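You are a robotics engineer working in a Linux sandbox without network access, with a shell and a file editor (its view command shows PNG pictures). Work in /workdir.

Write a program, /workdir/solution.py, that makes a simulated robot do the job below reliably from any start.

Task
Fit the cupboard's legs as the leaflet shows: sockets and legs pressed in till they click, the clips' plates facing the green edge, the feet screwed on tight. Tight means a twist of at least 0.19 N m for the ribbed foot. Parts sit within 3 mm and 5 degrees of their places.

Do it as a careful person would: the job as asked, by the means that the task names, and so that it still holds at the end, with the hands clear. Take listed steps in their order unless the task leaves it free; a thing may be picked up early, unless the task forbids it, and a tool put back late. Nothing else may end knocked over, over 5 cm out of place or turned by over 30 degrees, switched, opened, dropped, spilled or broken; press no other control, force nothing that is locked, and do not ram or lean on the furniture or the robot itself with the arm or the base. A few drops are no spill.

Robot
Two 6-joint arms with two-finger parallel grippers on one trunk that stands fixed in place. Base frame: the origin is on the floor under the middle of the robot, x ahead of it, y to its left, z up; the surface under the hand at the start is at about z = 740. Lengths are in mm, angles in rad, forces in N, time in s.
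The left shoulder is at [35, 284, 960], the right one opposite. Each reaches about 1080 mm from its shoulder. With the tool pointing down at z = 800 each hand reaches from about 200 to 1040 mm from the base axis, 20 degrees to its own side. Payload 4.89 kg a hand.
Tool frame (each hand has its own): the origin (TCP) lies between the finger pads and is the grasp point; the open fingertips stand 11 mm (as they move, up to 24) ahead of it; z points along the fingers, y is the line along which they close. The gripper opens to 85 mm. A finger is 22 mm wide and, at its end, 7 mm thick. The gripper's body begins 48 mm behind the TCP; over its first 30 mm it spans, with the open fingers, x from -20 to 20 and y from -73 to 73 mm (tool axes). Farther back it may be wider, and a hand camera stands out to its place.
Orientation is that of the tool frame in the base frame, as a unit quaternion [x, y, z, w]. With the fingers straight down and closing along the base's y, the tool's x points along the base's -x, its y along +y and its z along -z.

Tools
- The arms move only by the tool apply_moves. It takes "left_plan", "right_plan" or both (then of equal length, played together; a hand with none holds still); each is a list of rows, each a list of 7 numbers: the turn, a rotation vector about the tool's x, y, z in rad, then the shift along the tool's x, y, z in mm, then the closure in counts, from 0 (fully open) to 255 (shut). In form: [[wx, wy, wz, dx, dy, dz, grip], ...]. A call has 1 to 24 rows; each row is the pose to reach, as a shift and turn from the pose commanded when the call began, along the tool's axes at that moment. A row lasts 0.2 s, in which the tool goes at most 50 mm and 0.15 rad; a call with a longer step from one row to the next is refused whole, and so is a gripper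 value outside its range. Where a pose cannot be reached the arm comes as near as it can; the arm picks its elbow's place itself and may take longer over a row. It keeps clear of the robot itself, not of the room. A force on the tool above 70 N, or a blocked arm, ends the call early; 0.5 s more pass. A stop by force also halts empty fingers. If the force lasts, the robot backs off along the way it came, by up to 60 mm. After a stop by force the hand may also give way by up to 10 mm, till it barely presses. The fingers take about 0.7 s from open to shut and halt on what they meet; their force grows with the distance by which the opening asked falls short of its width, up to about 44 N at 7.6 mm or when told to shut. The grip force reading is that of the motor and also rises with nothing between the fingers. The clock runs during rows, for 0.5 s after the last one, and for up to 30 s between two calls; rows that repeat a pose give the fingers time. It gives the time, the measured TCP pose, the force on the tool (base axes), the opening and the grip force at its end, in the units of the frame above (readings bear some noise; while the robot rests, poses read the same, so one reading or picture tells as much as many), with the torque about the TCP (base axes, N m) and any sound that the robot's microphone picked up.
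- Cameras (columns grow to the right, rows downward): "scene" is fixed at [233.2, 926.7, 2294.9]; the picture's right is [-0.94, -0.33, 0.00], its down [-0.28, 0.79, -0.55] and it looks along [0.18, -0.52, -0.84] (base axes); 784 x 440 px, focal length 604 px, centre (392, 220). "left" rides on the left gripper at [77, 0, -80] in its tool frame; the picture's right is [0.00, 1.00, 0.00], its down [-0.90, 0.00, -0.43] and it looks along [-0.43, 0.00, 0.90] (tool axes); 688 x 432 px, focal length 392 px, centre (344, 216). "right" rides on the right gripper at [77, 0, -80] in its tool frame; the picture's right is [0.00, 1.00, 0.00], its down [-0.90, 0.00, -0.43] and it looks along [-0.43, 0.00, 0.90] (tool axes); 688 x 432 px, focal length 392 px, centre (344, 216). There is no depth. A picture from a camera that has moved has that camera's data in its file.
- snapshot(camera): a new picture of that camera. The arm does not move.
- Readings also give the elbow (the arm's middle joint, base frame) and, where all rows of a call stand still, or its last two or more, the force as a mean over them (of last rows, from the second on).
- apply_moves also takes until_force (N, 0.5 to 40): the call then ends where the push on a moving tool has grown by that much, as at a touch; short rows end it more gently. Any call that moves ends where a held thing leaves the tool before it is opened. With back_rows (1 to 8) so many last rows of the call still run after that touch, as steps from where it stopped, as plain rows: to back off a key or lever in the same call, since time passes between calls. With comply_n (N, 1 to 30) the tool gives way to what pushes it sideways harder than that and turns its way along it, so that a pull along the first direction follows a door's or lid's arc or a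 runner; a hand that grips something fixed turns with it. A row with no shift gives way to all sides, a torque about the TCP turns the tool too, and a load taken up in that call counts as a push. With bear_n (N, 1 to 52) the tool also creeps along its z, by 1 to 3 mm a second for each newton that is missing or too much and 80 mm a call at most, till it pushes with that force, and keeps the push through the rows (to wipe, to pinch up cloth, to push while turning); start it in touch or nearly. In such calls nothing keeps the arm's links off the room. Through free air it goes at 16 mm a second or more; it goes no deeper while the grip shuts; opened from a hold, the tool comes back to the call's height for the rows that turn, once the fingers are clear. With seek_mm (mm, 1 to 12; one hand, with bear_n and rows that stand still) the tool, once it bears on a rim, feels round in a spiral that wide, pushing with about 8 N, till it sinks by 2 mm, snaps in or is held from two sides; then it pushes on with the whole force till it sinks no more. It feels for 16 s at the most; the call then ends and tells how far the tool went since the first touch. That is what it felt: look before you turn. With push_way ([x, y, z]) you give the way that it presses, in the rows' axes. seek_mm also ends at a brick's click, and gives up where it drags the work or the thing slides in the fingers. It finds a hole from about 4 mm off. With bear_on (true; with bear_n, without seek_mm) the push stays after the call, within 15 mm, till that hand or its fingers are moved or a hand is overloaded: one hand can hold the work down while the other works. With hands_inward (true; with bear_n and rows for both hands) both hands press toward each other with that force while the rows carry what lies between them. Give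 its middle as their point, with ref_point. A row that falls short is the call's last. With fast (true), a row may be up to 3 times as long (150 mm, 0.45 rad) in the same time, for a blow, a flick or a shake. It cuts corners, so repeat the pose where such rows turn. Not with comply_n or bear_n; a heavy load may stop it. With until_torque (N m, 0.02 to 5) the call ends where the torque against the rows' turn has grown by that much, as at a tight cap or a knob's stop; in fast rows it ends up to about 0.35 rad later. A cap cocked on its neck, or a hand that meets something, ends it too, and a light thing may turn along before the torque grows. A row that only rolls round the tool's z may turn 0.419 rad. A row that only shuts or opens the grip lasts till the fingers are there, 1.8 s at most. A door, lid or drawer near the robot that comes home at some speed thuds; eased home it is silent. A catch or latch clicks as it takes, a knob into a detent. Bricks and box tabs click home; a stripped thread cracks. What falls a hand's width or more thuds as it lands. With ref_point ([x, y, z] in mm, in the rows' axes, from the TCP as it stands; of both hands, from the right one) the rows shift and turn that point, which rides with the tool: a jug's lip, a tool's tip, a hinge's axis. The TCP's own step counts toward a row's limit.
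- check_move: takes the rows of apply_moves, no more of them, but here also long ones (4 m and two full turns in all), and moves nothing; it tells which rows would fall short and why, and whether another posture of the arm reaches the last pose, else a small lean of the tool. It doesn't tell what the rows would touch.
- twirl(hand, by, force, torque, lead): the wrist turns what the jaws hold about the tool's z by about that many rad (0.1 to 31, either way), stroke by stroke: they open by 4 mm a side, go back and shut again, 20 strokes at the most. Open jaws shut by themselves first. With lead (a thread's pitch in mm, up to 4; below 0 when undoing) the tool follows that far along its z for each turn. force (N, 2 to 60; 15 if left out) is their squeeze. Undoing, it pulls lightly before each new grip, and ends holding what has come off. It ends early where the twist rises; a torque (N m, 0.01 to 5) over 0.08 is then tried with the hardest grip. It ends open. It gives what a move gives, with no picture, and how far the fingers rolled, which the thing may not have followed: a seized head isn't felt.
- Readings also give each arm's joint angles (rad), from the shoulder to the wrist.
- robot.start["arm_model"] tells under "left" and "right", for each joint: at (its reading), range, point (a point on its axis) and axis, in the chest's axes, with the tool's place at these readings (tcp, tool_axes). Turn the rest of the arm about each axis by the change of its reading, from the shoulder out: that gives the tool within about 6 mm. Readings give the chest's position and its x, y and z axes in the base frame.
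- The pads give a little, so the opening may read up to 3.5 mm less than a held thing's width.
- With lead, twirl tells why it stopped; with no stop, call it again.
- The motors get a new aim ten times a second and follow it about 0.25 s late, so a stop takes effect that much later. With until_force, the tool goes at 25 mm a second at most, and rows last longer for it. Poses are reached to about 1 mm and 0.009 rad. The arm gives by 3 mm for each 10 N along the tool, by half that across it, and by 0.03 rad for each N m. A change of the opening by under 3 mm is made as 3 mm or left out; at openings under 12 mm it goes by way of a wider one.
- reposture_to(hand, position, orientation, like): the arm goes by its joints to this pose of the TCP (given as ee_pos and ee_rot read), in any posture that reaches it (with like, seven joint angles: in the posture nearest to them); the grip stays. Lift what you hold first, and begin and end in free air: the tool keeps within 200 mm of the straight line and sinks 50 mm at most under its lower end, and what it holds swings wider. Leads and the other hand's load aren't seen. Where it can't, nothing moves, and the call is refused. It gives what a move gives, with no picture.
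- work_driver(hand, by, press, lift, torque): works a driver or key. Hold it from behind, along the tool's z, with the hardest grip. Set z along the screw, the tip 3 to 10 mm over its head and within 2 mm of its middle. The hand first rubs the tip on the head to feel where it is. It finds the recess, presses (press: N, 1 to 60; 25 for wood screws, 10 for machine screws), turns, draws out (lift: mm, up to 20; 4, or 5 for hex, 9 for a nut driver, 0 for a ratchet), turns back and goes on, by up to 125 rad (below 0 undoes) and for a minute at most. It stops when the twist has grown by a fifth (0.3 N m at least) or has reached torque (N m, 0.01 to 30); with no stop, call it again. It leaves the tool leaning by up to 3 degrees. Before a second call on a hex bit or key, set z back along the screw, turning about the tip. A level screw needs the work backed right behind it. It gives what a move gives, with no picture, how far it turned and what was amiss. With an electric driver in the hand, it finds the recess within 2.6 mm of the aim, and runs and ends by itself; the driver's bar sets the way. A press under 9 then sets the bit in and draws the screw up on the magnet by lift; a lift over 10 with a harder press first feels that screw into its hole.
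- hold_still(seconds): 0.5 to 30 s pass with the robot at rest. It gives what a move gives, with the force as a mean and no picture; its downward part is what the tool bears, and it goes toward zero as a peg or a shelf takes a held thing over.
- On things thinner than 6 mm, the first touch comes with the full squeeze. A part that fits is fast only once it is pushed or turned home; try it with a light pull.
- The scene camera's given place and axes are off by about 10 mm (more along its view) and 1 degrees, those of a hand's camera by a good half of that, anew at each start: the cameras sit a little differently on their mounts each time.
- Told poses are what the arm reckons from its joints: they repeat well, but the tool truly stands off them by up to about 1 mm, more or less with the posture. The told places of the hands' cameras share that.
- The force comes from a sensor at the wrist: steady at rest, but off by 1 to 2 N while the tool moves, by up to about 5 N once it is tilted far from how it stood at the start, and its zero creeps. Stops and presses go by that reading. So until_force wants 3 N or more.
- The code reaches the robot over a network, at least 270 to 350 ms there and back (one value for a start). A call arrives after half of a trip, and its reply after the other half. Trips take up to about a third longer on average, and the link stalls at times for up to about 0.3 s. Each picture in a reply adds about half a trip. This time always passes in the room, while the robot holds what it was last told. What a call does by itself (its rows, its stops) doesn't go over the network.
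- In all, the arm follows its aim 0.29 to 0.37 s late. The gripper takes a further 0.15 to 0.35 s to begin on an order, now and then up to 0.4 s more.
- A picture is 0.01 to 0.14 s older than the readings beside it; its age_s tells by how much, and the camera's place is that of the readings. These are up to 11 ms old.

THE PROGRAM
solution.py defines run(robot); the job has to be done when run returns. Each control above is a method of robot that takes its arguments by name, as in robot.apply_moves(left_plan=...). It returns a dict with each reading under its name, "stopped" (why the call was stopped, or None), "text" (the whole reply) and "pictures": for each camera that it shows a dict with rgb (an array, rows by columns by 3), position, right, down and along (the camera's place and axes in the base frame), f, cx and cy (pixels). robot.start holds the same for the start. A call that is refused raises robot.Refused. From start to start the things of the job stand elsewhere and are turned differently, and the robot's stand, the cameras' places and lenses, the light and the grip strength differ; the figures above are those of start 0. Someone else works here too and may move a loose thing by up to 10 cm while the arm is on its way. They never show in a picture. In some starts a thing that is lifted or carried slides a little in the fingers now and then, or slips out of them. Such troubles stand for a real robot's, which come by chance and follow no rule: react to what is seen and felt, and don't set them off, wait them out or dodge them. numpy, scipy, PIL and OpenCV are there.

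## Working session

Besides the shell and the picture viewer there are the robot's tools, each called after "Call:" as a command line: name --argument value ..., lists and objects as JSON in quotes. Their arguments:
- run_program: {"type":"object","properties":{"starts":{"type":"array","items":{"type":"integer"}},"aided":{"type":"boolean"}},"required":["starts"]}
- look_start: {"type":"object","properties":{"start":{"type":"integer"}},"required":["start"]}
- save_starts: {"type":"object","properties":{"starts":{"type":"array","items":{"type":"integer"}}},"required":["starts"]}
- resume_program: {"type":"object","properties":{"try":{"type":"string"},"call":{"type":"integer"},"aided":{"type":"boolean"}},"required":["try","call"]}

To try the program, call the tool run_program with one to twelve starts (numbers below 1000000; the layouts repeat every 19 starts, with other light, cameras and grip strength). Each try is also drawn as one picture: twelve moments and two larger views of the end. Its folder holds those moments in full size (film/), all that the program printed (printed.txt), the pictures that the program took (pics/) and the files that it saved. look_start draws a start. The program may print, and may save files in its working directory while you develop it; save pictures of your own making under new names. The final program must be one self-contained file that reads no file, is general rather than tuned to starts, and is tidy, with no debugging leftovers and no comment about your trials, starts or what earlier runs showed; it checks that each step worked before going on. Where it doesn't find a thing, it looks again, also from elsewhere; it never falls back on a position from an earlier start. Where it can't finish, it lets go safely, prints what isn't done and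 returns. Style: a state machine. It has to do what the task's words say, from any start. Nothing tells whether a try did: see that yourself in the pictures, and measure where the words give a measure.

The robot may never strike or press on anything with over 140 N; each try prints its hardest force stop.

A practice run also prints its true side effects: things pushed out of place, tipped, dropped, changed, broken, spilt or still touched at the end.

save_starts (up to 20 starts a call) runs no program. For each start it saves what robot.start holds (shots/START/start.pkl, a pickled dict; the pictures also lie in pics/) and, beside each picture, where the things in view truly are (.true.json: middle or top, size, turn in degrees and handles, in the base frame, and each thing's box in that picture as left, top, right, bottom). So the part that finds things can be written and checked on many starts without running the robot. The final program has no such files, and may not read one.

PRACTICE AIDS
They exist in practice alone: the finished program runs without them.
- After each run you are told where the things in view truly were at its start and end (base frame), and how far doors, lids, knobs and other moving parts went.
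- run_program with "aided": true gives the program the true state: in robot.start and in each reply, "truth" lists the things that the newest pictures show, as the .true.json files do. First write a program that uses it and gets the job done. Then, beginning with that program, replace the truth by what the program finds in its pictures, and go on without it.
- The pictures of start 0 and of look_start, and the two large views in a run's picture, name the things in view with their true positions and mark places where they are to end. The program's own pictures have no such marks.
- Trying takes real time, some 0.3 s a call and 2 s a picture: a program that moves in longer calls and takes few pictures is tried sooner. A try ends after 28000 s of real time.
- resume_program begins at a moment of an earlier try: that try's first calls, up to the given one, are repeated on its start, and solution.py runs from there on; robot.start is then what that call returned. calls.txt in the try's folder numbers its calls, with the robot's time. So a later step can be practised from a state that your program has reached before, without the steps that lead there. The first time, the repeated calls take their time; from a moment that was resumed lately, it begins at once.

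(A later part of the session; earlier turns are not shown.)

```bash
cd /workdir && cat src/20_vision.py
```

```text
# -------------------------------------------------------------------------------------- vision

def disc(radius):
    return cv2.getStructuringElement(cv2.MORPH_ELLIPSE, (2 * int(radius) + 1,) * 2)


def paint(canvas, outlines, value=1):
    """Fill the convex hull of each set of picture points."""
    for uv in outlines:
        hull = cv2.convexHull(np.round(uv * 16).astype(np.int32))
        cv2.fillConvexPoly(canvas, hull, value, shift=4)
    return canvas


def told_camera(picture):
    """The camera's pose as the robot tells it."""
    return Pose(rot(rotvec(np.stack([picture["right"], picture["down"], picture["along"]], axis=1))), picture["position"])


class View:
    """A picture from a hand's camera, with the tool's pose, the camera's mount on it and the fingers' opening."""

    def __init__(self, picture, tool, mount, gap):
        self.tool, self.mount = tool, mount
        self.fingers = finger_shape(gap)
        self.rgb = np.asarray(picture["rgb"])[..., :3]
        self.smooth = cv2.GaussianBlur(self.rgb.astype(np.float32), (0, 0), 0.8)
        self.focal, self.centre = picture["f"], np.array([picture["cx"], picture["cy"]]) - 0.5
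        self.extent = np.array(self.rgb.shape[1::-1])

    @property
    def camera(self):
        return self.tool @ self.mount

    def project(self, points):
        q = self.camera.inv()(points)
        return q[..., :2] / np.maximum(q[..., 2:], 5) * self.focal + self.centre

    def on_level(self, uv, z):
        """Where the rays through picture points meet the level z."""
        uv, camera = np.atleast_2d(uv), self.camera
        rays = np.c_[(uv - self.centre) / self.focal, np.ones(len(uv))] @ camera.R.T
        return camera.p + rays * (z - camera.p[2]) / np.minimum(rays[:, 2:], -0.05)

    def pixels_per_mm(self, point):
        return self.focal / max(self.camera.inv()(point)[2], 5)

    def contains(self, uv, margin=0):
        return ((uv >= margin) & (uv <= self.extent - 1 - margin)).all(-1)

    def outlines(self, shape, pose):
        """Picture points around each convex piece of a shape, cut off just in front of the camera."""
        for hull in shape.hulls:
            points = pose(hull)
            depth = self.camera.inv()(points)[:, 2] - 20
            ahead = depth > 0
            if ahead.any():
                share = (depth[ahead, None] / (depth[ahead, None] - depth[~ahead]))[..., None]
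                cuts = points[ahead, None] * (1 - share) + points[~ahead] * share
                yield self.project(np.vstack([points[ahead], cuts.reshape(-1, 3)]))

    def mask(self, shape, pose, grown=0):
        canvas = paint(np.zeros(self.rgb.shape[:2], np.uint8), self.outlines(shape, pose))
        return cv2.dilate(canvas, disc(grown)) > 0

    def sample(self, image, uv):
        uv = uv.astype(np.float32)
        return cv2.remap(image, uv[..., 0], uv[..., 1], cv2.INTER_CUBIC, borderMode=cv2.BORDER_REPLICATE)

    def colours(self, board=None):
        """Masks of the colours that matter, judged against the colour of the wooden table."""
        image = self.smooth + 8
        unseen = self.mask(self.fingers, self.tool, 10 if board is None else 4)
        usable = ~unseen if board is None else ~unseen & ~self.mask(BOARD, board, 4)
        pixels = image[::3, ::3][usable[::3, ::3]]
        pixels = pixels[(pixels[:, 0] > 70) & (pixels[:, 0] > pixels[:, 1])]
        if len(pixels) < 300:
            wood = np.percentile(image[~unseen], 70, axis=0) * (0.8, 0.65, 0.46)
        else:
            warmth = (pixels[:, 0] + pixels[:, 1]) / pixels[:, 2]
            wood = np.median(pixels[warmth >= np.percentile(warmth, 40)], axis=0)
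        r, g, b = np.moveaxis(image / wood, 2, 0)
        blue = np.log(b / r)
        green = (np.log(g / r) > 0.17) & (np.log(b / g) < 0.16) & (g > 0.4)
        return {"unseen": unseen, "green": green, "paper": (blue > 0.2) & (g > 1.12),
                "orange": (np.log(r / g) > 0.15) & (r > 0.3),
                "grey": ~green & ((blue > 0.3) & (g < 1.12) | (r + g < 0.62)), "shade": g}

    def holes(self):
        """Picture points of the middles of dark round spots on a bright ground."""
        grey = self.rgb.astype(np.float32).mean(2)
        ground = cv2.morphologyEx(cv2.GaussianBlur(grey, (0, 0), 1.5), cv2.MORPH_CLOSE, np.ones((31, 31)))
        depth = 1 - grey / np.maximum(ground, 1)
        count, labels, stats, _ = cv2.connectedComponentsWithStats(((depth > 0.4) & (ground > 110)).astype(np.uint8))
        found = []
        for k in range(1, count):
            x, y, w, h, area = stats[k]
            if 12 < area < 900 and area > 0.62 * w * h and self.contains(np.array([[x, y], [x + w, y + h]]), 3).all():
                box = np.s_[y - 2:y + h + 2, x - 2:x + w + 2]
                weight = ((depth[box] - 0.2) / 0.4).clip(0, 1) * cv2.dilate((labels[box] == k).astype(np.uint8), disc(1))
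                found.append((np.mgrid[box][::-1] * weight).sum((1, 2)) / weight.sum())
        return np.array(found).reshape(-1, 2)

    def visible_edges(self, shape, pose, blockers=(), around=None):
        """Edge samples in sight: their places, picture points, picture normals and the share in sight."""
        eye = pose.inv()(self.camera.p)
        points, tangents = shape.edges(eye)
        if around is not None:
            keep = np.linalg.norm(pose(points) - around[0], axis=1) < around[1]
            points, tangents = points[keep], tangents[keep]
        keep = ~shape.hides(points, eye)
        points, tangents = pose(points[keep]), tangents[keep] @ pose.R.T
        uv = self.project(points)
        along = self.project(points + 0.1 * tangents) - uv
        keep = self.contains(uv, 4) & (np.linalg.norm(along, axis=1) > 1e-3)
        for other, place in [(self.fingers, self.tool), *blockers]:
            keep &= ~other.hides(place.inv()(points), place.inv()(self.camera.p), grown=1.2)
        return points[keep], uv[keep], unit(along[keep, ::-1] * (1, -1)), keep.mean() if len(keep) else 0.0

    def contrast_across(self, uv, normals, reach):
        """Offsets along each normal, and the colour change and the contrast found there."""
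        steps = np.arange(-reach - 1, reach + 1.1, 0.5)
        profile = self.sample(self.smooth, uv[:, None] + steps[:, None] * normals[:, None])
        change = np.linalg.norm(profile[:, 2:] - profile[:, :-2], axis=2)
        return steps[1:-1], change, change / (profile[:, 1:-1].mean(2).clip(0) + 25)

    def nearest_edges(self, uv, normals, reach):
        """For each point, the offset of the likeliest edge along its normal, and that edge's contrast."""
        steps, change, contrast = self.contrast_across(uv, normals, reach)
        peak = (change[:, 1:-1] >= change[:, 2:]) & (change[:, 1:-1] >= change[:, :-2])
        merit = peak * contrast[:, 1:-1].clip(0, 0.4) * np.exp(-(steps[1:-1] / reach) ** 2)
        i, k = np.arange(len(uv)), merit.argmax(1) + 1
        a, b, c = change[i, k - 1], change[i, k], change[i, k + 1]
        offset = steps[k] + 0.25 * ((a - c) / np.minimum(a - 2 * b + c, -1e-6)).clip(-1, 1)
        return offset, np.where(merit.max(1) > 0, contrast[i, k], 0)

    def best_shift(self, uv, normals, reach):
        """Offsets along the normals of the picture shift that lays most points on edges."""
        steps, _, contrast = self.contrast_across(uv, normals, reach + 1)
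        grid = np.mgrid[-reach:reach + 1, -reach:reach + 1].reshape(2, -1).T
        grid = grid[np.hypot(*grid.T) <= reach]
        index = np.round((grid @ normals.T - steps[0]) * 2).astype(int)
        merit = np.tanh(contrast / 0.3)[np.arange(len(uv)), index].mean(1) * (1 - 0.08 * (grid ** 2).sum(1) / reach ** 2)
        return normals @ grid[merit.argmax()]


@dataclass
class Fit:
    pose: Pose
    score: float = 0.0      # share of the edges in sight that the picture bears out
    sight: float = 0.0      # share of the edges that are in sight


def fit_edges(view, shape, guess, leeway, frame=np.eye(3), search=0.0, blockers=(), around=None):
    """Move a shape from its guessed pose till its edges lie on those in the picture.

    leeway gives the likely error in the three shifts and three turns along the axes of frame;
    search is how many mm away from the guess to look for the shape as a whole.
    """
    basis = np.kron(np.eye(2), frame) * leeway
    pivot = guess(shape.middle) if around is None else around[0]
    shift_reach = int(min(search * view.pixels_per_mm(pivot), 45))
    state, pose = np.zeros(6), guess
    for reach in ([None] if shift_reach > 1 else []) + [4, 3, 2, 1.5, 1.5]:
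        points, uv, normals, sight = view.visible_edges(shape, pose, blockers, around)
        if len(points) < 15:
            return Fit(guess)
        if reach is None:
            offset, weight = view.best_shift(uv, normals, shift_reach), np.ones(len(uv))
        else:
            offset, contrast = view.nearest_edges(uv, normals, reach)
            weight = ((contrast - 0.04) / 0.2).clip(0, 1)
        q = view.camera.inv()(points)
        pull = np.c_[normals, -(normals * q[:, :2]).sum(1) / q[:, 2]] * view.focal / q[:, 2:] @ view.camera.R.T
        jacobian = np.c_[pull, np.cross(points - pivot, pull)] @ basis
        step = np.zeros(6)
        for _ in range(4):
            trust = weight / (1 + ((offset - jacobian @ step) / (0.3 * (reach or 1e3))) ** 2)
            weighted = jacobian.T * trust * min(1, 200 / len(points))
            step = np.linalg.solve(weighted @ jacobian + np.eye(6), weighted @ offset - state)
        state += step
        shift, turn = np.split(basis @ state, 2)
        pose = Pose(rot(turn), pivot + shift) @ Pose(p=-pivot) @ guess
    return Fit(pose, float(np.mean((np.abs(offset - jacobian @ step) < 1.1) * (weight > 0.15))), sight)


def place_sheet(views, evidence, points, weights, candidates):
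    """The (x, y, yaw) at which weighted points of a sheet best meet each view's evidence, and its merit."""
    def merit(places):
        total = np.zeros(len(places))
        for first in range(0, len(places), 4000):
            x, y, yaw = places[first:first + 4000].T[..., None]
            world = np.stack([x + points[:, 0] * np.cos(yaw) - points[:, 1] * np.sin(yaw),
                              y + points[:, 0] * np.sin(yaw) + points[:, 1] * np.cos(yaw), points[:, 2] + 0 * x], -1)
            for view, image in zip(views, evidence):
                uv = view.project(world).astype(np.float32)
                total[first:first + 4000] += cv2.remap(image, uv[..., 0], uv[..., 1], cv2.INTER_NEAREST) @ weights
        return total / np.abs(weights).sum() / len(views)

    places = candidates
    for step in (8, 4, 2, 0):
        merits = merit(places)
        best = places[merits.argmax()]
        places = best + np.array(list(itertools.product(range(-3, 4), repeat=3))) * (step, step, step / 300)
    return best, merits.max()


def signed(mask, unseen):
    return cv2.GaussianBlur(np.where(unseen, 0, np.where(mask, 1, -1)).astype(np.float32), (0, 0), 4)


def border(x0, x1, y0, y1, z=0.0):
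    """Points around a rectangle."""
    along = np.linspace(0, 1, 6, endpoint=False)[:, None]
    corners = np.array([(x0, y0, z), (x1, y0, z), (x1, y1, z), (x0, y1, z)])
    return np.vstack([a + along * (b - a) for a, b in zip(corners, np.roll(corners, -1, 0))])


def grid(*axes):
    return np.stack(np.meshgrid(*axes, indexing="ij"), -1).reshape(-1, len(axes))


def find_board(views, z):
    """The board's rough pose from its white face and its green edge, or None."""
    masks = [view.colours() for view in views]
    inside = np.vstack([border(-170, 170, -123, 123, z), border(-80, 80, -60, 60, z)[::2]])
    outside = border(-196, 196, -149, 149, z)
    weights = np.r_[np.ones(len(inside)), -np.ones(len(outside))]
    candidates = grid(np.arange(420, 900, 15), np.arange(-330, 331, 15), np.radians(np.arange(0, 180, 6)))
    evidence = [signed(mask["paper"], mask["unseen"]) for mask in masks]
    (x, y, yaw), merit = place_sheet(views, evidence, np.vstack([inside, outside]), weights, candidates)
    poses = [flat(x, y, z, yaw + turn) @ Pose(p=5 * EY) for turn in (0, np.pi)]
    margin = Shape(boxes=[((-170, -165, 0), (170, -125, 0))])
    green = [sum((mask["green"] & view.mask(margin, pose)).sum() for view, mask in zip(views, masks)) for pose in poses]
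    return poses[np.argmax(green)] if merit > 0.3 and max(green) > 3 * min(green) + 200 else None


def find_leaflet(views, board):
    """The pose of the leaflet that leans behind the work, or None."""
    evidence = []
    for view in views:
        masks = view.colours(board)
        paper = masks["paper"] & ~view.mask(BOARD, board, 8)
        evidence.append(signed(cv2.morphologyEx(paper.astype(np.uint8), cv2.MORPH_CLOSE, disc(12)) > 0, masks["unseen"]))
    inside = np.vstack([border(-196, 196, 14, 311), border(-150, 150, 50, 200)])
    outside = border(-226, 226, -16, 345)
    weights = np.r_[np.ones(len(inside)), np.full(len(outside), -1.5)]
    table = board.p[2] - BOARD_THICKNESS
    points = Pose(LEAFLET_LEAN, EZ * table)(np.vstack([inside, outside]))
    candidates = grid(np.arange(board.p[0] + 120, 1200, 20), np.arange(-500, 501, 20), np.radians(np.arange(-138, -41, 6)))
    (x, y, yaw), merit = place_sheet(views, evidence, points, weights, candidates)
    return flat(x, y, table, yaw) @ Pose(LEAFLET_LEAN) if merit > 0.15 else None


def pair_holes(view, spots, holes, slack, gate):
    """Which holes show as which spots. The pattern may be shifted, turned and scaled as far as slack (0 to 1) allows."""
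    if not len(spots):
        return np.zeros(0, int), spots
    middle = holes.mean(0)
    seen, pattern = ((points - middle) @ (1, 1j, 0) for points in (view.on_level(spots, holes[0, 2]), holes))
    best, most = None, -1
    for turn, scale in grid(*[np.linspace(-0.1, 0.1, 11) * slack if slack else [0]] * 2):
        errors = seen - pattern[:, None] * np.exp(scale + 1j * turn)
        gaps = np.abs(errors - np.r_[0, errors[np.abs(errors) < 40 * slack]][:, None, None])
        merits = (gate - gaps.min(2)).clip(0).sum(1)
        if merits.max() > most:
            best, most = gaps[merits.argmax()], merits.max()
    index = np.flatnonzero(best.min(1) < gate)
    return index, spots[best.argmin(1)[index]]


def calibrate_camera(views, board):
    """The camera's pose on the hand and the board's pose from the holes in several views, or None."""
    spots, told = [view.holes() for view in views], views[0].mount

    def apply(state):
        for view in views:
            view.mount = told @ Pose(rot(state[3:6]), state[:3])
        return board.moved(state[6:9], EZ * state[9])

    def errors(state):
        holes = apply(state)(HOLES)
        return np.concatenate([(view.project(holes[index]) - seen).ravel() for view, (index, seen) in zip(views, pairs)])

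    state = np.zeros(10)
    likely = np.array([30, 30, 30, 0.05, 0.05, 0.05, 100, 100, 1, 1])
    for slack, gate in ((1, 8), (0.3, 5), (0, 2), (0, 1.2)):
        holes = apply(state)(HOLES)
        pairs = [pair_holes(view, seen, holes, slack, gate) for view, seen in zip(views, spots)]
        if sum(len(index) >= 7 for index, _ in pairs) < 4:
            return None
        state = least_squares(lambda s: np.r_[errors(s), s / likely], state, loss="soft_l1", f_scale=0.5, x_scale=likely).x
    if np.sqrt(np.mean(errors(state) ** 2)) > 0.7:
        return None
    return views[0].mount, apply(state)


def surface_under(point, board):
    """The height of the board or the table under a point."""
    on_board = BOARD.distance(board.inv()(point) * (1, 1, 0)) < 1
    return board.p[2] - (0 if on_board else BOARD_THICKNESS)


def resting(kind, rest, yaw, middle, surface):
    """The pose of a part that rests on the level surface with its middle above a given point."""
    turn = rot(EZ * yaw) @ RESTS[kind][rest].turn
    return Pose(turn, (*(middle - turn @ SHAPES[kind].middle)[:2], surface + RESTS[kind][rest].height))


def yaw_choices(kind, rest):
    """The turns about the vertical at which a resting part looks different."""
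    if abs(RESTS[kind][rest].turn[2, 2]) > 0.99 and kind != "clip":
        return np.radians(np.arange(0, 90, 10)) if kind == "socket" else [0.0]
    return np.radians(np.arange(0, 360, 10))


RESTING_LEEWAY = (10, 10, 0.3, 0.001, 0.001, 0.2)


def fit_part(view, kind, guess, leeway, frame=np.eye(3), search=3.0, blockers=()):
    """Fit a part's edges. The turns of a leg's thread look alike, so several starts along it are tried."""
    shape = SHAPES[kind]
    starts = [(0, search)] + [(slide, 0) for slide in (range(-10, 11) if kind == "leg" else [0])]
    fits = [fit_edges(view, shape, guess @ Pose(p=EZ * slide), leeway, frame, wide, blockers) for slide, wide in starts]
    best = max(fits, key=lambda fit: fit.score)
    return fit_edges(view, shape, best.pose, leeway, frame, 0, blockers)


def fit_held(view, kind, held):
    """Fit a part in the fingers. It may have slid; it has swung only if the picture says so clearly."""
    guess = view.tool @ held
    across = unit(np.cross(view.tool.R[:, 1], guess.axis))
    frame = np.stack([across, np.cross(guess.axis, across), guess.axis], 1)
    slid = fit_part(view, kind, guess, (1, 1, 2, 0.008, 0.002, 0.02), frame, search=5)
    swung = fit_part(view, kind, guess, (3, 1, 3, 0.008, 0.04, 0.02), frame, search=5)
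    return swung if swung.score > slid.score + 0.1 else slid


class Finder:
    """Finds the loose parts in one view: blobs of their colours, then outlines, then edges."""

    def __init__(self, view, board, known, may_lie_at):
        self.view, self.board, self.known, self.may_lie_at = view, board, known, may_lie_at
        self.masks = view.colours(board)
        self.unseen = self.masks["unseen"].copy()
        for shape, pose in known:
            self.unseen |= view.mask(shape, pose, 3)

    def parts(self):
        found = []
        for colour, kinds in (("orange", ["clip"]), ("grey", ["socket", "foot", "leg"])):
            for part in self.explain((self.masks[colour] & ~self.unseen).astype(np.uint8), kinds):
                if all(apart(part.middle, other.middle) > 25 for other in found):
                    found.append(part)
        return found

    def is_gone(self, part):
        """Whether the picture shows the part's place, and little of its colour there."""
        seen = self.view.mask(part.shape, part.pose) & ~self.unseen
        sight = self.view.visible_edges(part.shape, part.pose, self.known)[3]
        colour = self.masks["orange" if part.kind == "clip" else "grey"]
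        return sight > 0.6 and seen.any() and colour[seen].mean() < 0.35

    def explain(self, blobs, kinds):
        """Take the thickest blob that is left, again and again, and see which part it is."""
        view, table = self.view, self.board.p[2] - BOARD_THICKNESS
        filled = np.zeros_like(blobs)
        closed = cv2.morphologyEx(blobs, cv2.MORPH_CLOSE, disc(2))
        for contour in cv2.findContours(closed, cv2.RETR_LIST, cv2.CHAIN_APPROX_SIMPLE)[0]:
            if cv2.contourArea(contour) < (70 * view.pixels_per_mm(view.on_level(contour[0], table)[0])) ** 2:
                cv2.drawContours(filled, [contour], 0, 1, -1)
        filled |= blobs
        thickness = cv2.distanceTransform(np.pad(filled, 1), cv2.DIST_L2, 3)[1:-1, 1:-1]
        for _ in range(80):
            _, radius, _, seed = cv2.minMaxLoc(thickness)
            if radius < 5:
                return
            place = view.on_level(seed, table + 25)[0]
            part = None
            if 9 < radius / view.pixels_per_mm(place) < 42 and self.may_lie_at(place):
                part = self.identify(filled, kinds, place)
            cv2.circle(thickness, seed, int(1.6 * radius), 0, -1)
            if part:
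                thickness[view.mask(part.shape, part.pose, 4)] = 0
                yield part

    def identify(self, filled, kinds, place):
        """The part near a place that best explains the blob there, or None."""
        view = self.view
        surface = surface_under(place, self.board)
        scale = 0.6 / view.pixels_per_mm(place)
        window = np.c_[np.eye(2) * scale, 70 - scale * view.project(place)]
        evidence = np.where(self.unseen, 0, np.where(filled, 1, -1)).astype(np.float32)
        evidence = cv2.warpAffine(cv2.blur(evidence, (max(1, round(1 / scale)),) * 2), window, (141, 141))
        guesses = []
        for kind in kinds:
            for rest in RESTS[kind]:
                matches = [self.match(evidence, window, SHAPES[kind], resting(kind, rest, yaw, place, surface))
                           for yaw in yaw_choices(kind, rest)]
                merit, pose = max(matches, key=lambda match: match[0])
                guesses.append(Part(kind, rest, pose, merit))
        guesses.sort(key=lambda guess: -guess.score)
        parts = [self.measure(guess) for guess in guesses[:4] if guess.score > max(0.45, guesses[0].score - 0.25)]
        return max((part for part in parts if part and part.score > 1.15), key=lambda part: part.score, default=None)

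    def match(self, evidence, window, shape, pose):
        """Slide a shape's outline over the evidence; gives the merit and the pose of the best match."""
        view = self.view
        outlines = [uv @ window[:, :2] + window[:, 2] - 22 for uv in view.outlines(shape, pose)]
        inside = paint(np.zeros((97, 97), np.uint8), outlines)
        rim = cv2.dilate(inside, disc(4)) - inside
        template = (0.6 * inside / max(inside.sum(), 1) - 0.4 * rim / max(rim.sum(), 1)).astype(np.float32)
        _, merit, _, at = cv2.minMaxLoc(cv2.matchTemplate(evidence, template, cv2.TM_CCORR))
        middle = pose(shape.middle)
        shifted = view.on_level(view.project(middle) + (np.array(at) - 22) / window[0, 0], middle[2])[0]
        return merit, pose.moved(shifted - middle)

    def measure(self, guess):
        """Fit a guess to the edges; gives the part if the picture bears it out."""
        kind, shape, pose = guess.kind, guess.shape, guess.pose
        if kind == "leg":
            reverse = pose @ Pose(rot(EX * np.pi), 2 * shape.middle)
            pose = max(pose, reverse, key=self.roughness)
        fit = fit_part(self.view, kind, pose, RESTING_LEEWAY, blockers=self.known)
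        if fit.sight < 0.8 or fit.score < 0.4:
            return None
        shade = np.median(self.masks["shade"][self.view.mask(shape, fit.pose)])
        if kind == "leg" and shade < 0.35 or kind in ("socket", "foot") and shade > 0.8:
            return None
        return Part(kind, guess.rest, fit.pose, guess.score + fit.score, self.view.pixels_per_mm(guess.middle))

    def roughness(self, leg):
        """How rough a leg looks where its thread should be."""
        toward = heading(leg.inv()(self.view.camera.p))
        z, angle = np.meshgrid(np.arange(76, 102, 0.5), toward + np.linspace(-0.7, 0.7, 7))
        uv = self.view.project(leg(np.stack([16 * np.cos(angle), 16 * np.sin(angle), z], -1)))
        shade = np.log(self.view.sample(self.view.smooth, uv).mean(2).clip(5))
        return np.median(np.abs(np.diff(shade, axis=1)).mean(1))
```

```bash
cd /workdir && cat src/30_arm.py src/40_bench.py
```

```text
# ---------------------------------------------------------------------------------------- arms

OPEN = 85.0
ROW_SHIFT, ROW_TURN = 40.0, 0.14
ROLL_LIMIT = 2.96
CLEARANCE = 18.0    # kept from everything on the way
FAR = 40.0          # distances over this don't matter


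class Setback(Exception):
    """A step did not go as it should."""


def line(start, goal, spin=0.0, shift=ROW_SHIFT):
    """Poses along a straight move, without its start; spin is how far it turns about the vertical."""
    rest = rotvec(rot(-EZ * spin) @ goal.R @ start.R.T)
    turn = np.hypot(np.linalg.norm(rest[:2]), spin + rest[2])
    count = int(max(np.linalg.norm(goal.p - start.p) / shift, turn / ROW_TURN)) + 1
    return [Pose(rot(EZ * spin * s) @ rot(rest * s) @ start.R, start.p + s * (goal.p - start.p))
            for s in np.arange(1, count + 1) / count]


class Arm:
    """One arm: its reach, its moves and its camera."""

    def __init__(self, robot, side):
        self.robot, self.side = robot, side
        self.sign = 1 if side == "left" else -1
        model = robot.start["arm_model"][side]
        chest = Pose(np.array(robot.start["chest axes"]).T, robot.start["chest position"])
        point, axis = chest(model["point"]), np.array(model["axis"]) @ chest.R.T
        tcp, along = chest(model["tcp"]), chest.R @ model["tool_axes"][2]
        self.base = np.array([*point[0, :2], point[1, 2]])
        self.flange = (tcp - point[5]) @ along
        wrist = tcp - self.flange * along
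        self.offset = (wrist - self.base) @ axis[1]
        self.knuckle = np.linalg.norm(wrist - point[5])
        self.upper, self.fore = (np.linalg.norm(np.cross(point[b] - point[a], axis[1])) for a, b in ((1, 3), (3, 4)))
        self.opening = OPEN
        self.reading = robot.start
        self.aim = self.pose
        told = self.pose.inv() @ told_camera(robot.start["pictures"][side])
        self.mount = self.told_mount = MOUNT @ Pose(p=EZ * MOUNT.inv()(told.p)[2])
        self.level = None           # the height of the board's face as this arm reckons it
        self.clicked = False
        self.rest_pose = Pose(tool_axes(self.sign * 0.4), (450, self.sign * 570, 1080))
        self.hub = Pose(tool_axes(-self.sign * 0.3), (560, self.sign * 150, 1020))

    @property
    def pose(self):
        return Pose(Rotation.from_quat(self.reading[self.side + "_ee_rot"]).as_matrix(), self.reading[self.side + "_ee_pos"])

    @property
    def gap(self):
        return self.reading[self.side + "_finger_gap"]

    @property
    def force(self):
        return np.array(self.reading[self.side + "_ft_force"])

    @property
    def twist(self):
        return self.reading[self.side + "_ft_torque"][2]

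    def posture(self, poses):
        """For tool poses: the reach to spare, the wrist's roll and balls that fill the wrist and forearm."""
        R, p = np.array([pose.R for pose in poses]), np.array([pose.p for pose in poses])
        wrist = p - self.flange * R[:, :, 2]
        d = wrist - self.base
        azimuth = heading(d.T) - np.arcsin(self.offset / np.hypot(d[:, 0], d[:, 1]).clip(abs(self.offset)))
        out = np.c_[np.cos(azimuth), np.sin(azimuth), 0 * azimuth]
        across = np.cross(EZ, out)
        link = unit(np.cross(R[:, :, 2], across))
        joint = wrist - self.knuckle * link - self.offset * across
        span = np.linalg.norm(joint - self.base, axis=1)
        spare = np.minimum(self.upper + self.fore - span, ((joint - self.base) * out).sum(1) - 200)
        roll = np.arctan2((np.cross(link, R[:, :, 0]) * R[:, :, 2]).sum(1), -(link * R[:, :, 0]).sum(1))
        chord = unit(joint - self.base)
        bend = np.arccos(((span ** 2 + self.fore ** 2 - self.upper ** 2) / (2 * span * self.fore)).clip(-1, 1))[:, None]
        forearm = np.sin(bend) * np.cross(chord, across) - np.cos(bend) * chord
        centres = [wrist - k * link for k in (55, 105)] + [joint + k * self.offset * across for k in (-0.15, 0.25, 0.6)]
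        centres += [joint + k * forearm for k in (60, 120, 180, 240)]
        return spare, roll, np.concatenate([np.stack(centres, 1), np.full((len(p), len(centres), 1), 48)], 2)

    def reaches(self, poses):
        """Whether the arm can follow these poses one after the other."""
        spare, roll, _ = self.posture(poses)
        return spare.min() > 10 and np.abs(roll).max() < ROLL_LIMIT and (np.abs(np.diff(roll)) < 2).all()

    def call(self, control, **arguments):
        try:
            self.reading = getattr(self.robot, control)(**arguments)
        except self.robot.Refused as refusal:
            raise Setback(f"the robot refused a move ({refusal})") from refusal
        self.clicked |= bool(re.search(r"heard:.*(snap|click)", self.reading["text"]))
        return self.reading

    def play(self, poses, opening=None, **options):
        """Send the poses as one call's rows; gives why the call was stopped, if it was."""
        self.opening = self.opening if opening is None else opening
        grip = float(np.clip(round(255 * (1 - self.opening / OPEN)), 0, 255))
        steps = [self.aim.inv() @ pose for pose in poses]
        rows = [[*rotvec(step.R).tolist(), *step.p.tolist(), grip] for step in steps]
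        stopped = self.call("apply_moves", **{self.side + "_plan": rows}, **options)["stopped"]
        self.aim = self.pose if stopped else poses[-1]
        return stopped

    def follow(self, poses, opening=None):
        """Go through free air along the poses."""
        for first in range(0, len(poses), 24):
            stopped = self.play(poses[first:first + 24], opening)
            miss = self.aim.inv() @ self.pose
            if stopped or np.linalg.norm(miss.p) > 4 or np.linalg.norm(rotvec(miss.R)) > 0.025:
                self.aim = self.pose
                raise Setback(f"the {self.side} arm did not get where it was sent ({stopped or 'it fell short'})")

    def shift(self, goal):
        self.follow(line(self.aim, goal))

    def draw_back(self, goal):
        """Leave a contact, which has bent the arm off its aim and whose end may stop the move."""
        for _ in range(2):
            stopped = self.play(line(self.aim, goal, shift=20))
            self.aim = self.pose
            if not stopped:
                return
        raise Setback(f"the {self.side} arm can't draw back ({stopped})")

    def lift(self, height):
        self.draw_back(self.aim.raised(height))

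    def feel(self, goal, force):
        """Go slowly toward the goal till something is touched; gives whether it was."""
        step = max(3, np.linalg.norm(goal.p - self.aim.p) / 23)
        return bool(self.play(line(self.aim, goal, shift=step), until_force=force))

    def set_fingers(self, opening):
        if opening != self.opening or abs(self.gap - opening) > 3:
            self.play([self.aim], opening)

    def twirl(self, by, lead):
        """Turn what stands between the fingers, lightly; gives whether the twist rose."""
        reading = self.call("twirl", hand=self.side, by=by, lead=lead, force=15, torque=0.07)
        self.aim, self.opening = self.pose, self.gap
        return bool(reading["stopped"])

    def roll_to(self, goal):
        """Turn about the vertical, the way round that the wrist allows."""
        now, then = self.posture([self.aim, goal])[1]
        self.follow(line(self.aim, goal, then - now))

    def look(self):
        """Take a picture; its camera pose also tells best where the tool stands."""
        picture = self.robot.snapshot(camera=self.side)["pictures"][self.side]
        view = View(picture, told_camera(picture) @ self.told_mount.inv(), self.mount, self.gap)
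        miss = self.aim.inv() @ view.tool
        self.aim = self.aim @ Pose(rot(0.5 * rotvec(miss.R)), 0.5 * miss.p)
        return view

    def viewpoint(self, target, distance, yaw, pitch):
        """The tool pose that has the target in the middle of the picture."""
        axes = tool_axes(yaw, pitch)
        return Pose(axes, target - axes @ self.mount(EZ * distance))


def placed(balls, poses):
    """Balls given in the tool's frame, at each of the tool's poses."""
    R, p = np.array([pose.R for pose in poses]), np.array([pose.p for pose in poses])
    centres = balls[:, :3] @ R.transpose(0, 2, 1) + p[:, None]
    return np.concatenate([centres, np.broadcast_to(balls[:, 3:], (*centres.shape[:2], 1))], 2)


def distance_to(shape, pose, balls):
    """For each row of balls, its least distance from a shape, as far as it is under FAR."""
    near = np.linalg.norm(balls[..., :3] - pose(shape.middle), axis=-1) - balls[..., 3] < shape.size + FAR
    distance = np.full(near.shape, FAR)
    if near.any():
        distance[near] = shape.distance(pose.inv()(balls[near, :3])) - balls[near, 3]
    return distance.min(-1)


class Space:
    """What stands in the arms' way, and routes around it."""

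    def __init__(self, things, floor):
        self.things, self.floor = things, floor

    def gaps(self, arm, poses, opening, load=None):
        """For each pose, how far the arm and its load are from the table, the other arm's side and each thing."""
        own = hand_balls(opening)
        if load is not None:
            own = np.vstack([own, np.c_[load, np.zeros(len(load))]])
        balls = np.concatenate([placed(own, poses), arm.posture(poses)[2]], 1)
        sides = [balls[..., 2] - self.floor, arm.sign * balls[..., 1] + 400]
        return np.array([(side - balls[..., 3]).min(1) for side in sides]
                        + [distance_to(shape, pose, balls) for shape, pose in self.things]).T.clip(None, FAR)

    def cost(self, arm, poses, openings, least=1.2):
        """How awkward each pose is for the arm; infinite where it can't be taken."""
        spare, roll, _ = arm.posture(poses)
        able = np.flatnonzero((spare > 14) & (np.abs(roll) < ROLL_LIMIT - 0.06))
        cost = np.full(len(poses), np.inf)
        if len(able):
            gaps = np.min([self.gaps(arm, [poses[k] for k in able], opening) for opening in openings], axis=0)
            crowding = ((1 - gaps / 20).clip(0) ** 2).sum(1)
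            strain = (1 - spare[able] / 70).clip(0) ** 2 + 0.3 * (roll[able] / np.pi) ** 4
            cost[able] = np.where(gaps.min(1) > least, 2 * crowding + strain, np.inf)
        return cost

    def route(self, arm, goal, load=None):
        """Poses that take the tool up, across and down to the goal clear of everything, or None."""
        ends = (arm.aim, goal)
        margins = np.minimum(self.gaps(arm, ends, arm.gap, load) - 1, CLEARANCE)
        turn = wrap(heading(goal.R[:, 1]) - heading(arm.aim.R[:, 1]))

        def clear(margin, *move):
            return (self.gaps(arm, line(*move, shift=15), arm.gap, load) >= margin).all()

        def tops(end, margin, height):
            """Poses at that height above one end, also drawn in toward the shoulder, that have a free way to it."""
            homeward = unit((arm.base - end.p) * (1, 1, 0))
            poses = [Pose(end.R, (*(end.p + back * homeward)[:2], height)) for back in range(0, 321, 80)]
            return [pose for pose in poses if arm.reaches(line(end, pose)) and clear(margin, end, pose)]

        for lift in (0, 25, 50, 80, 120, 170, 230):
            height = max(end.p[2] for end in ends) + lift
            for first, second in itertools.product(*(tops(end, margin, height) for end, margin in zip(ends, margins))):
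                for spin in (turn, turn - np.copysign(2 * np.pi, turn)):
                    across = line(first, second, spin)
                    if arm.reaches([first] + across) and clear(CLEARANCE, first, second, spin):
                        return line(arm.aim, first) + across + line(second, goal)
        return None

# ----------------------------------------------------------------------------------- the bench

@dataclass
class Grip:
    """A stretch of a part that the fingers can hold."""
    width: float
    pinch: tuple        # the point between the fingertips
    turns: int = 24     # at how many turns about the part's axis, counted from its y


@dataclass
class Recipe:
    """How one kind of part is held and fitted. Heights are along its axis."""
    corners: tuple      # the corners that take one
    grips: tuple        # the usual grip, then those for a fallen part
    seat: float         # its height above the board when it is home
    entry: float        # how far above home it first meets its counterpart
    loose: float        # how far above home it stands when it is merely set in
    hover: float        # how far above home it is held for aiming
    turns: int          # at how many turns about its axis it may be set in
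    push: float         # the force with which it is set in

    @property
    def caught(self):
        """From how far above home on it has missed its counterpart."""
        return self.loose + min(9, (self.entry - self.loose) / 2)


# In the leaflet's order.
RECIPES = {"socket": Recipe((0, 1, 2, 3), (Grip(42.8, (0, 0, 17)), Grip(55.6, (0, 0, 2.4), 4)),
                            seat=0, entry=11, loose=5, hover=50, turns=4, push=28),
           "leg": Recipe((0, 1, 2, 3), (Grip(34, (0, 0, 58)),),
                         seat=5, entry=23, loose=4, hover=45, turns=24, push=14),
           "clip": Recipe((2, 3), (Grip(42, (0, 0, 14)), Grip(54.8, (0, -6.5, 10.2), 2)),
                          seat=28, entry=87.5, loose=0, hover=112, turns=1, push=9),
           "foot": Recipe((0, 1, 2, 3), (Grip(55.5, (0, 0, 40)), Grip(40.2, (0, 0, 14))),
                          seat=85.7, entry=30, loose=9, hover=70, turns=12, push=6)}


@dataclass(eq=False)
class Slot:
    """The place of one part on the board."""
    kind: str
    corner: np.ndarray
    filled: bool = False        # a part stands in it
    fast: bool = False          # that part has clicked or is screwed tight
    done: bool = False          # it was seen to sit right
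    efforts: int = 0

    @property
    def home(self):
        return Pose(p=self.corner + EZ * RECIPES[self.kind].seat)

    def empty(self):
        self.filled, self.fast, self.done, self.efforts = False, False, False, 0


BOARD_LEEWAY = (2, 2, 0.2, 0.0005, 0.0005, 0.004)


class Bench:
    """What is known of the board, of the parts on and around it, and of the leaflet."""

    def __init__(self):
        self.board = self.leaflet = None
        self.loose = []
        self.slots = [Slot(kind, CORNERS[k]) for kind, recipe in RECIPES.items() for k in recipe.corners]

    @property
    def table(self):
        return self.board.p[2] - BOARD_THICKNESS

    def due(self):
        """The slots that are left of the leaflet's present step."""
        left = [slot for slot in self.slots if not slot.done]
        return [slot for slot in left if slot.kind == left[0].kind]

    def built(self, without=None):
        """The board and the parts that stand on it, each with its pose."""
        return [(BOARD, self.board)] + [
            (SHAPES[slot.kind], (self.board @ slot.home).raised(0 if slot.fast or slot.done else RECIPES[slot.kind].loose))
            for slot in self.slots if slot.filled and slot is not without]

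    def space(self, without=None):
        things = [(LEAFLET, self.leaflet)] if self.leaflet else []
        if self.board is None:
            return Space(things, TABLE_Z + 60)
        things += self.built(without) + [(part.shape, part.pose) for part in self.loose if part is not without]
        return Space(things, self.table)

    def may_lie_at(self, place):
        """Whether a place is on the table and not under the leaflet."""
        if self.leaflet:
            x, y, _ = flat(*self.leaflet.p, self.leaflet.yaw).inv()(place)
            if abs(x) < 215 and y > 5:
                return False
        return 280 < place[0] < 1150 and abs(place[1]) < 750

    def observe(self, view):
        """Bring the list of loose parts up to date with a picture; gives those that it shows."""
        finder = Finder(view, self.board, self.built()[1:], self.may_lie_at)
        seen = []
        for part in finder.parts():
            same = [old for old in self.loose if apart(old.middle, part.middle) < 33]
            if all(part.merit > old.merit - 0.1 or finder.is_gone(old) for old in same):
                self.loose = [old for old in self.loose if old not in same] + [part]
            seen.append(part)
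        self.loose = [part for part in self.loose if part in seen or not finder.is_gone(part)]
        return seen

    def track_board(self, view, corner, blockers=()):
        """Fit the board afresh around one of its corners; gives whether it was found there."""
        shape = BOARD
        for slot in self.slots:
            if slot.done and slot.kind in ("socket", "leg"):
                shape = shape.plus(SHAPES[slot.kind], slot.home.p)
        blockers = [*blockers, *((part.shape, part.pose) for part in self.loose), *self.built()[1 + sum(
            slot.done and slot.kind in ("socket", "leg") for slot in self.slots):]]
        for search, slack in ((2, 1), (12, 6)):
            fit = fit_edges(view, shape, self.board, np.multiply(BOARD_LEEWAY, (slack, slack, 1, 1, 1, slack)),
                            search=search, blockers=blockers, around=(self.board(corner), 170))
            if fit.score > 0.55:
                x, y, _ = fit.pose(corner) - rot(EZ * fit.pose.yaw) @ corner
                self.board = flat(x, y, self.board.p[2], fit.pose.yaw)
                return True
        return False

    def measure_slot(self, view, slot):
        """The pose of a slot's part relative to its home, or None if the picture doesn't show it there."""
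        home = self.board @ slot.home
        leeway = (0.7, 0.7, 4, 0.01, 0.01, 0.1 if slot.kind == "clip" else 0.01)
        starts = [home.raised(height) for height in np.arange(0, RECIPES[slot.kind].loose + 3, 2)]
        if slot.kind == "clip":
            starts = [home @ Pose(rot(EZ * turn)) for turn in np.linspace(-0.4, 0.4, 9)]
        fits = [fit_edges(view, SHAPES[slot.kind], start, leeway, blockers=self.built(without=slot)[1:]) for start in starts]
        best = max(fits, key=lambda fit: fit.score)
        return home.inv() @ best.pose if best.score > 0.4 else None
```

```bash
cd /workdir && cat src/50_plan.py
```

```text
# ------------------------------------------------------------------------------------ planning

PITCHES = (0, 0.25, -0.25, 0.5, -0.5, 0.7, -0.7, 0.785, -0.785, 0.9, -0.9)
CIRCLE = np.radians(np.arange(0, 360, 15))
SPREADS = (20.0, 9.0)   # how much wider than a part the fingers open to take it, with room and without
RELEASE = 14.0          # and to let it go
MOST_ASKEW = 0.3        # slope of the fingers' closing line
STOPOVER_HOVER = 45.0


@dataclass
class Grasp:
    arm: Arm
    part: Part
    tool: Pose
    width: float
    opening: float
    cost: float = 0.0

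    @property
    def held(self):
        """The part's pose in the tool's frame; a round part is reckoned from the fingers' closing line."""
        held = self.tool.inv() @ self.part.pose
        if self.part.kind in ("leg", "foot"):
            held = held @ Pose(rot(EZ * wrap(heading(held.R[1]) - np.pi / 2, np.pi)))
        return held

    @property
    def standoff(self):
        """Where the tool starts to feel its way down to the part."""
        return self.tool.raised(45) @ Pose(p=-40 * EZ)


@dataclass
class Goal:
    """Where a part is to go: a slot, with the part's pose on the board, or a place to put it down."""
    slot: Slot
    pose: Pose
    cost: float
    rest: str = ""


def lean(tool):
    return np.arccos(np.clip(-tool.axis[2], -1, 1))


def manageable(tool):
    """Whether a part can be set down with the tool at this attitude."""
    return lean(tool) < 1.0 and abs(tool.R[2, 1]) < MOST_ASKEW


def finger_places(part, board):
    """The tool poses, each as deep as it can be, that have the part between the fingers; with the widths."""
    depths = (11, 9, 7, 5, 3)
    for grip in RECIPES[part.kind].grips[:None if part.fallen else 1]:
        pinch = part.pose(grip.pinch)
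        closing = [y for spin in spins(grip.turns) if abs((y := part.pose.R @ spin.R[:, 1])[2]) < MOST_ASKEW]
        upright = [np.stack([x, y, np.cross(x, y)], 1) for y in closing for x in [unit(np.cross(EZ, y))]]
        tools = [Pose(axes @ rot(EY * pitch), pinch) @ Pose(p=EZ * (depth - fingertip(grip.width)))
                 for axes in upright for pitch in PITCHES for depth in depths]
        if not tools:
            continue
        balls = placed(hand_balls(grip.width + 5) + (0, 0, 1, 0), tools)
        above = (balls[..., 2] - balls[..., 3]).min(1) - surface_under(pinch, board)
        free = ((distance_to(part.shape, part.pose, balls) > 1.2) & (above > 3)).reshape(-1, len(depths))
        for k in np.flatnonzero(free.any(1)):
            yield tools[k * len(depths) + free[k].argmax()], grip.width


def grasps(bench, arms, part, slot=None):
    """The ways in which the arms can take a part, the easiest first."""
    options = list(finger_places(part, bench.board))
    space, found = bench.space(without=slot or part), []
    for arm, width, spread in itertools.product(arms, {width for _, width in options}, SPREADS):
        opening = width + spread
        ways = [Grasp(arm, part, tool, width, opening) for tool, w in options if w == width]
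        cost = space.cost(arm, [way.tool for way in ways], (width, opening)) + 1.5 * (spread < SPREADS[0])
        cost += space.cost(arm, [way.standoff for way in ways], (opening,), least=12)
        cost += space.cost(arm, [way.tool.raised(22) @ Pose(p=-20 * EZ) for way in ways], (opening,)) / 2
        for way, awkward in zip(ways, cost):
            camera_low = max(0, -way.tool.R[2, 0])
            plate_hidden = part.kind == "clip" and not part.fallen and way.tool.axis @ part.pose.R[:, 1] > -0.3
            askew = abs(way.tool.R[2, 1]) > 0.1
            way.cost = awkward + 2 * lean(way.tool) ** 2 + 1.5 * (camera_low ** 2 + plate_hidden + askew)
        found += [way for way in ways if np.isfinite(way.cost)]
    return sorted(found, key=lambda way: way.cost)


def placing_cost(space, arm, tools, width, hover):
    """How awkward it is to bring a part down to each of these tool poses and let it go."""
    cost = np.array([2 * lean(tool) ** 2 if manageable(tool) else np.inf for tool in tools])
    for height, openings in ((0, (width, width + RELEASE)), (hover / 2, (width + RELEASE,)), (hover, (width + RELEASE,))):
        able = np.flatnonzero(np.isfinite(cost))
        if len(able):
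            cost[able] += space.cost(arm, [tools[k].raised(height) for k in able], openings) / (3 if height else 1)
    return cost


def best_slot(bench, grasp, held):
    """The easiest slot for the part as it is held, or None."""
    if grasp.part.fallen:
        return None
    recipe, turns = RECIPES[grasp.part.kind], spins(RECIPES[grasp.part.kind].turns)
    goals = [Goal(slot, slot.home @ turn, apart(bench.board(slot.corner), grasp.part.middle) / 400 - bench.board(slot.corner)[0] / 500)
             for slot in bench.due() if not slot.filled for turn in turns]
    tools = [bench.board @ goal.pose @ held.inv() for goal in goals]
    for goal, cost in zip(goals, placing_cost(bench.space(without=grasp.part), grasp.arm, tools, grasp.width, recipe.hover)):
        goal.cost += cost
    return min((goal for goal in goals if np.isfinite(goal.cost)), key=lambda goal: goal.cost, default=None)


def direct_grasp(bench, arm, part, enough=6):
    """The best grasp by which this arm can take a part straight to a slot, or None."""
    found = []
    for grasp in [] if part.fallen else grasps(bench, [arm], part):
        goal = best_slot(bench, grasp, grasp.held)
        if goal:
            grasp.cost += goal.cost
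            found.append(grasp)
            if len(found) == enough:
                break
    return min(found, key=lambda grasp: grasp.cost, default=None)


def free_spots(bench, part):
    """Level places with room around them, the handiest for both arms first."""
    others = [other.middle for other in bench.loose if other is not part] + [bench.board(corner) for corner in CORNERS]
    spots = [bench.board((x, y, 0)) for x, y in grid((0, -45, 45), (0, -55, 55))]
    spots += [np.array((x, y, bench.table)) for x, y in grid(np.arange(440, 850, 45), np.arange(-450, 451, 45))
              if BOARD.distance(bench.board.inv()((x, y, bench.table))) > 70]
    room = [min(apart(spot, other) for other in others) for spot in spots]
    ranked = sorted(zip(spots, room), key=lambda entry: apart(entry[0], (560, 0)) - 3 * min(entry[1], 130))
    return [spot for spot, room in ranked if room > 85 and bench.may_lie_at(spot + 100 * EX)]


def best_stopover(bench, arms, grasp, held):
    """Where to put the held part down so that one of the arms, if any are given, can fit it from there; or None."""
    part = grasp.part
    space, tries = bench.space(without=part), 0
    rest = RESTS[part.kind][part.rest].then
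    for spot in free_spots(bench, part)[:40]:
        poses = [resting(part.kind, rest, yaw, spot, spot[2]) @ twin for yaw in CIRCLE for twin in TWINS[part.kind]]
        costs = placing_cost(space, grasp.arm, [pose @ held.inv() for pose in poses], grasp.width, STOPOVER_HOVER)
        order = [k for k in np.argsort(costs) if np.isfinite(costs[k])]
        for k in order[::3]:
            trial = copy.copy(bench)
            trial.loose = [other for other in bench.loose if other is not part]
            if not arms or part.fallen or any(direct_grasp(trial, arm, Part(part.kind, rest, poses[k]), 1) for arm in arms):
                return Goal(None, poses[k], costs[k], rest)
            tries += 1
            if tries > 12:
                return None
    return None


def stopover_grasp(bench, takers, arms, part):
    """A grasp by which one of the takers can bring a part to a better place or rest, or None."""
    rest = RESTS[part.kind][part.rest].then
    landings = [resting(part.kind, rest, 0, part.middle, 0) @ twin for twin in TWINS[part.kind]]
    ways = [way for way in grasps(bench, takers, part) if any(manageable(pose @ way.held.inv()) for pose in landings)]
    return next((way for way in ways[:3] + ways[3::6][:6] if best_stopover(bench, arms, way, way.held)), None)


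def best_viewpoint(space, arm, target, distance, yaws, pitches, taken, load=None):
    """A route to a pose that looks at the target, if possible from a side not yet taken; or None."""
    poses = [arm.viewpoint(target, distance * scale, yaw, pitch) for scale in (1, 0.85, 1.2) for yaw in yaws for pitch in pitches]
    cost = space.cost(arm, poses, (arm.gap,), least=19)
    for k, pose in enumerate(poses):
        camera = pose @ arm.mount
        cost[k] += 0.25 * np.linalg.norm(rotvec(pose.R @ arm.aim.R.T)) + 2 * (1 + camera.axis[2])
        cost[k] += 4 * abs(np.linalg.norm(camera.p - target) / distance - 1)
        cost[k] += sum(np.exp(-np.linalg.norm(camera.p - place) / 70) for place in taken) * 4
    for k in np.argsort(cost)[:12]:
        route = space.route(arm, poses[k], load) if np.isfinite(cost[k]) else None
        if route:
            return route
    return None


def upright_tool(space, arm, point, opening, height):
    """The easiest upright tool pose at a point, with the wrist mid-way in its roll and room above; or None."""
    poses = [Pose(tool_axes(yaw), point) for yaw in CIRCLE]
    cost = space.cost(arm, poses, (opening,)) + space.cost(arm, [pose.raised(height) for pose in poses], (opening,))
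    cost += arm.posture(poses)[1] ** 2
    return poses[cost.argmin()] if np.isfinite(cost.min()) else None
```

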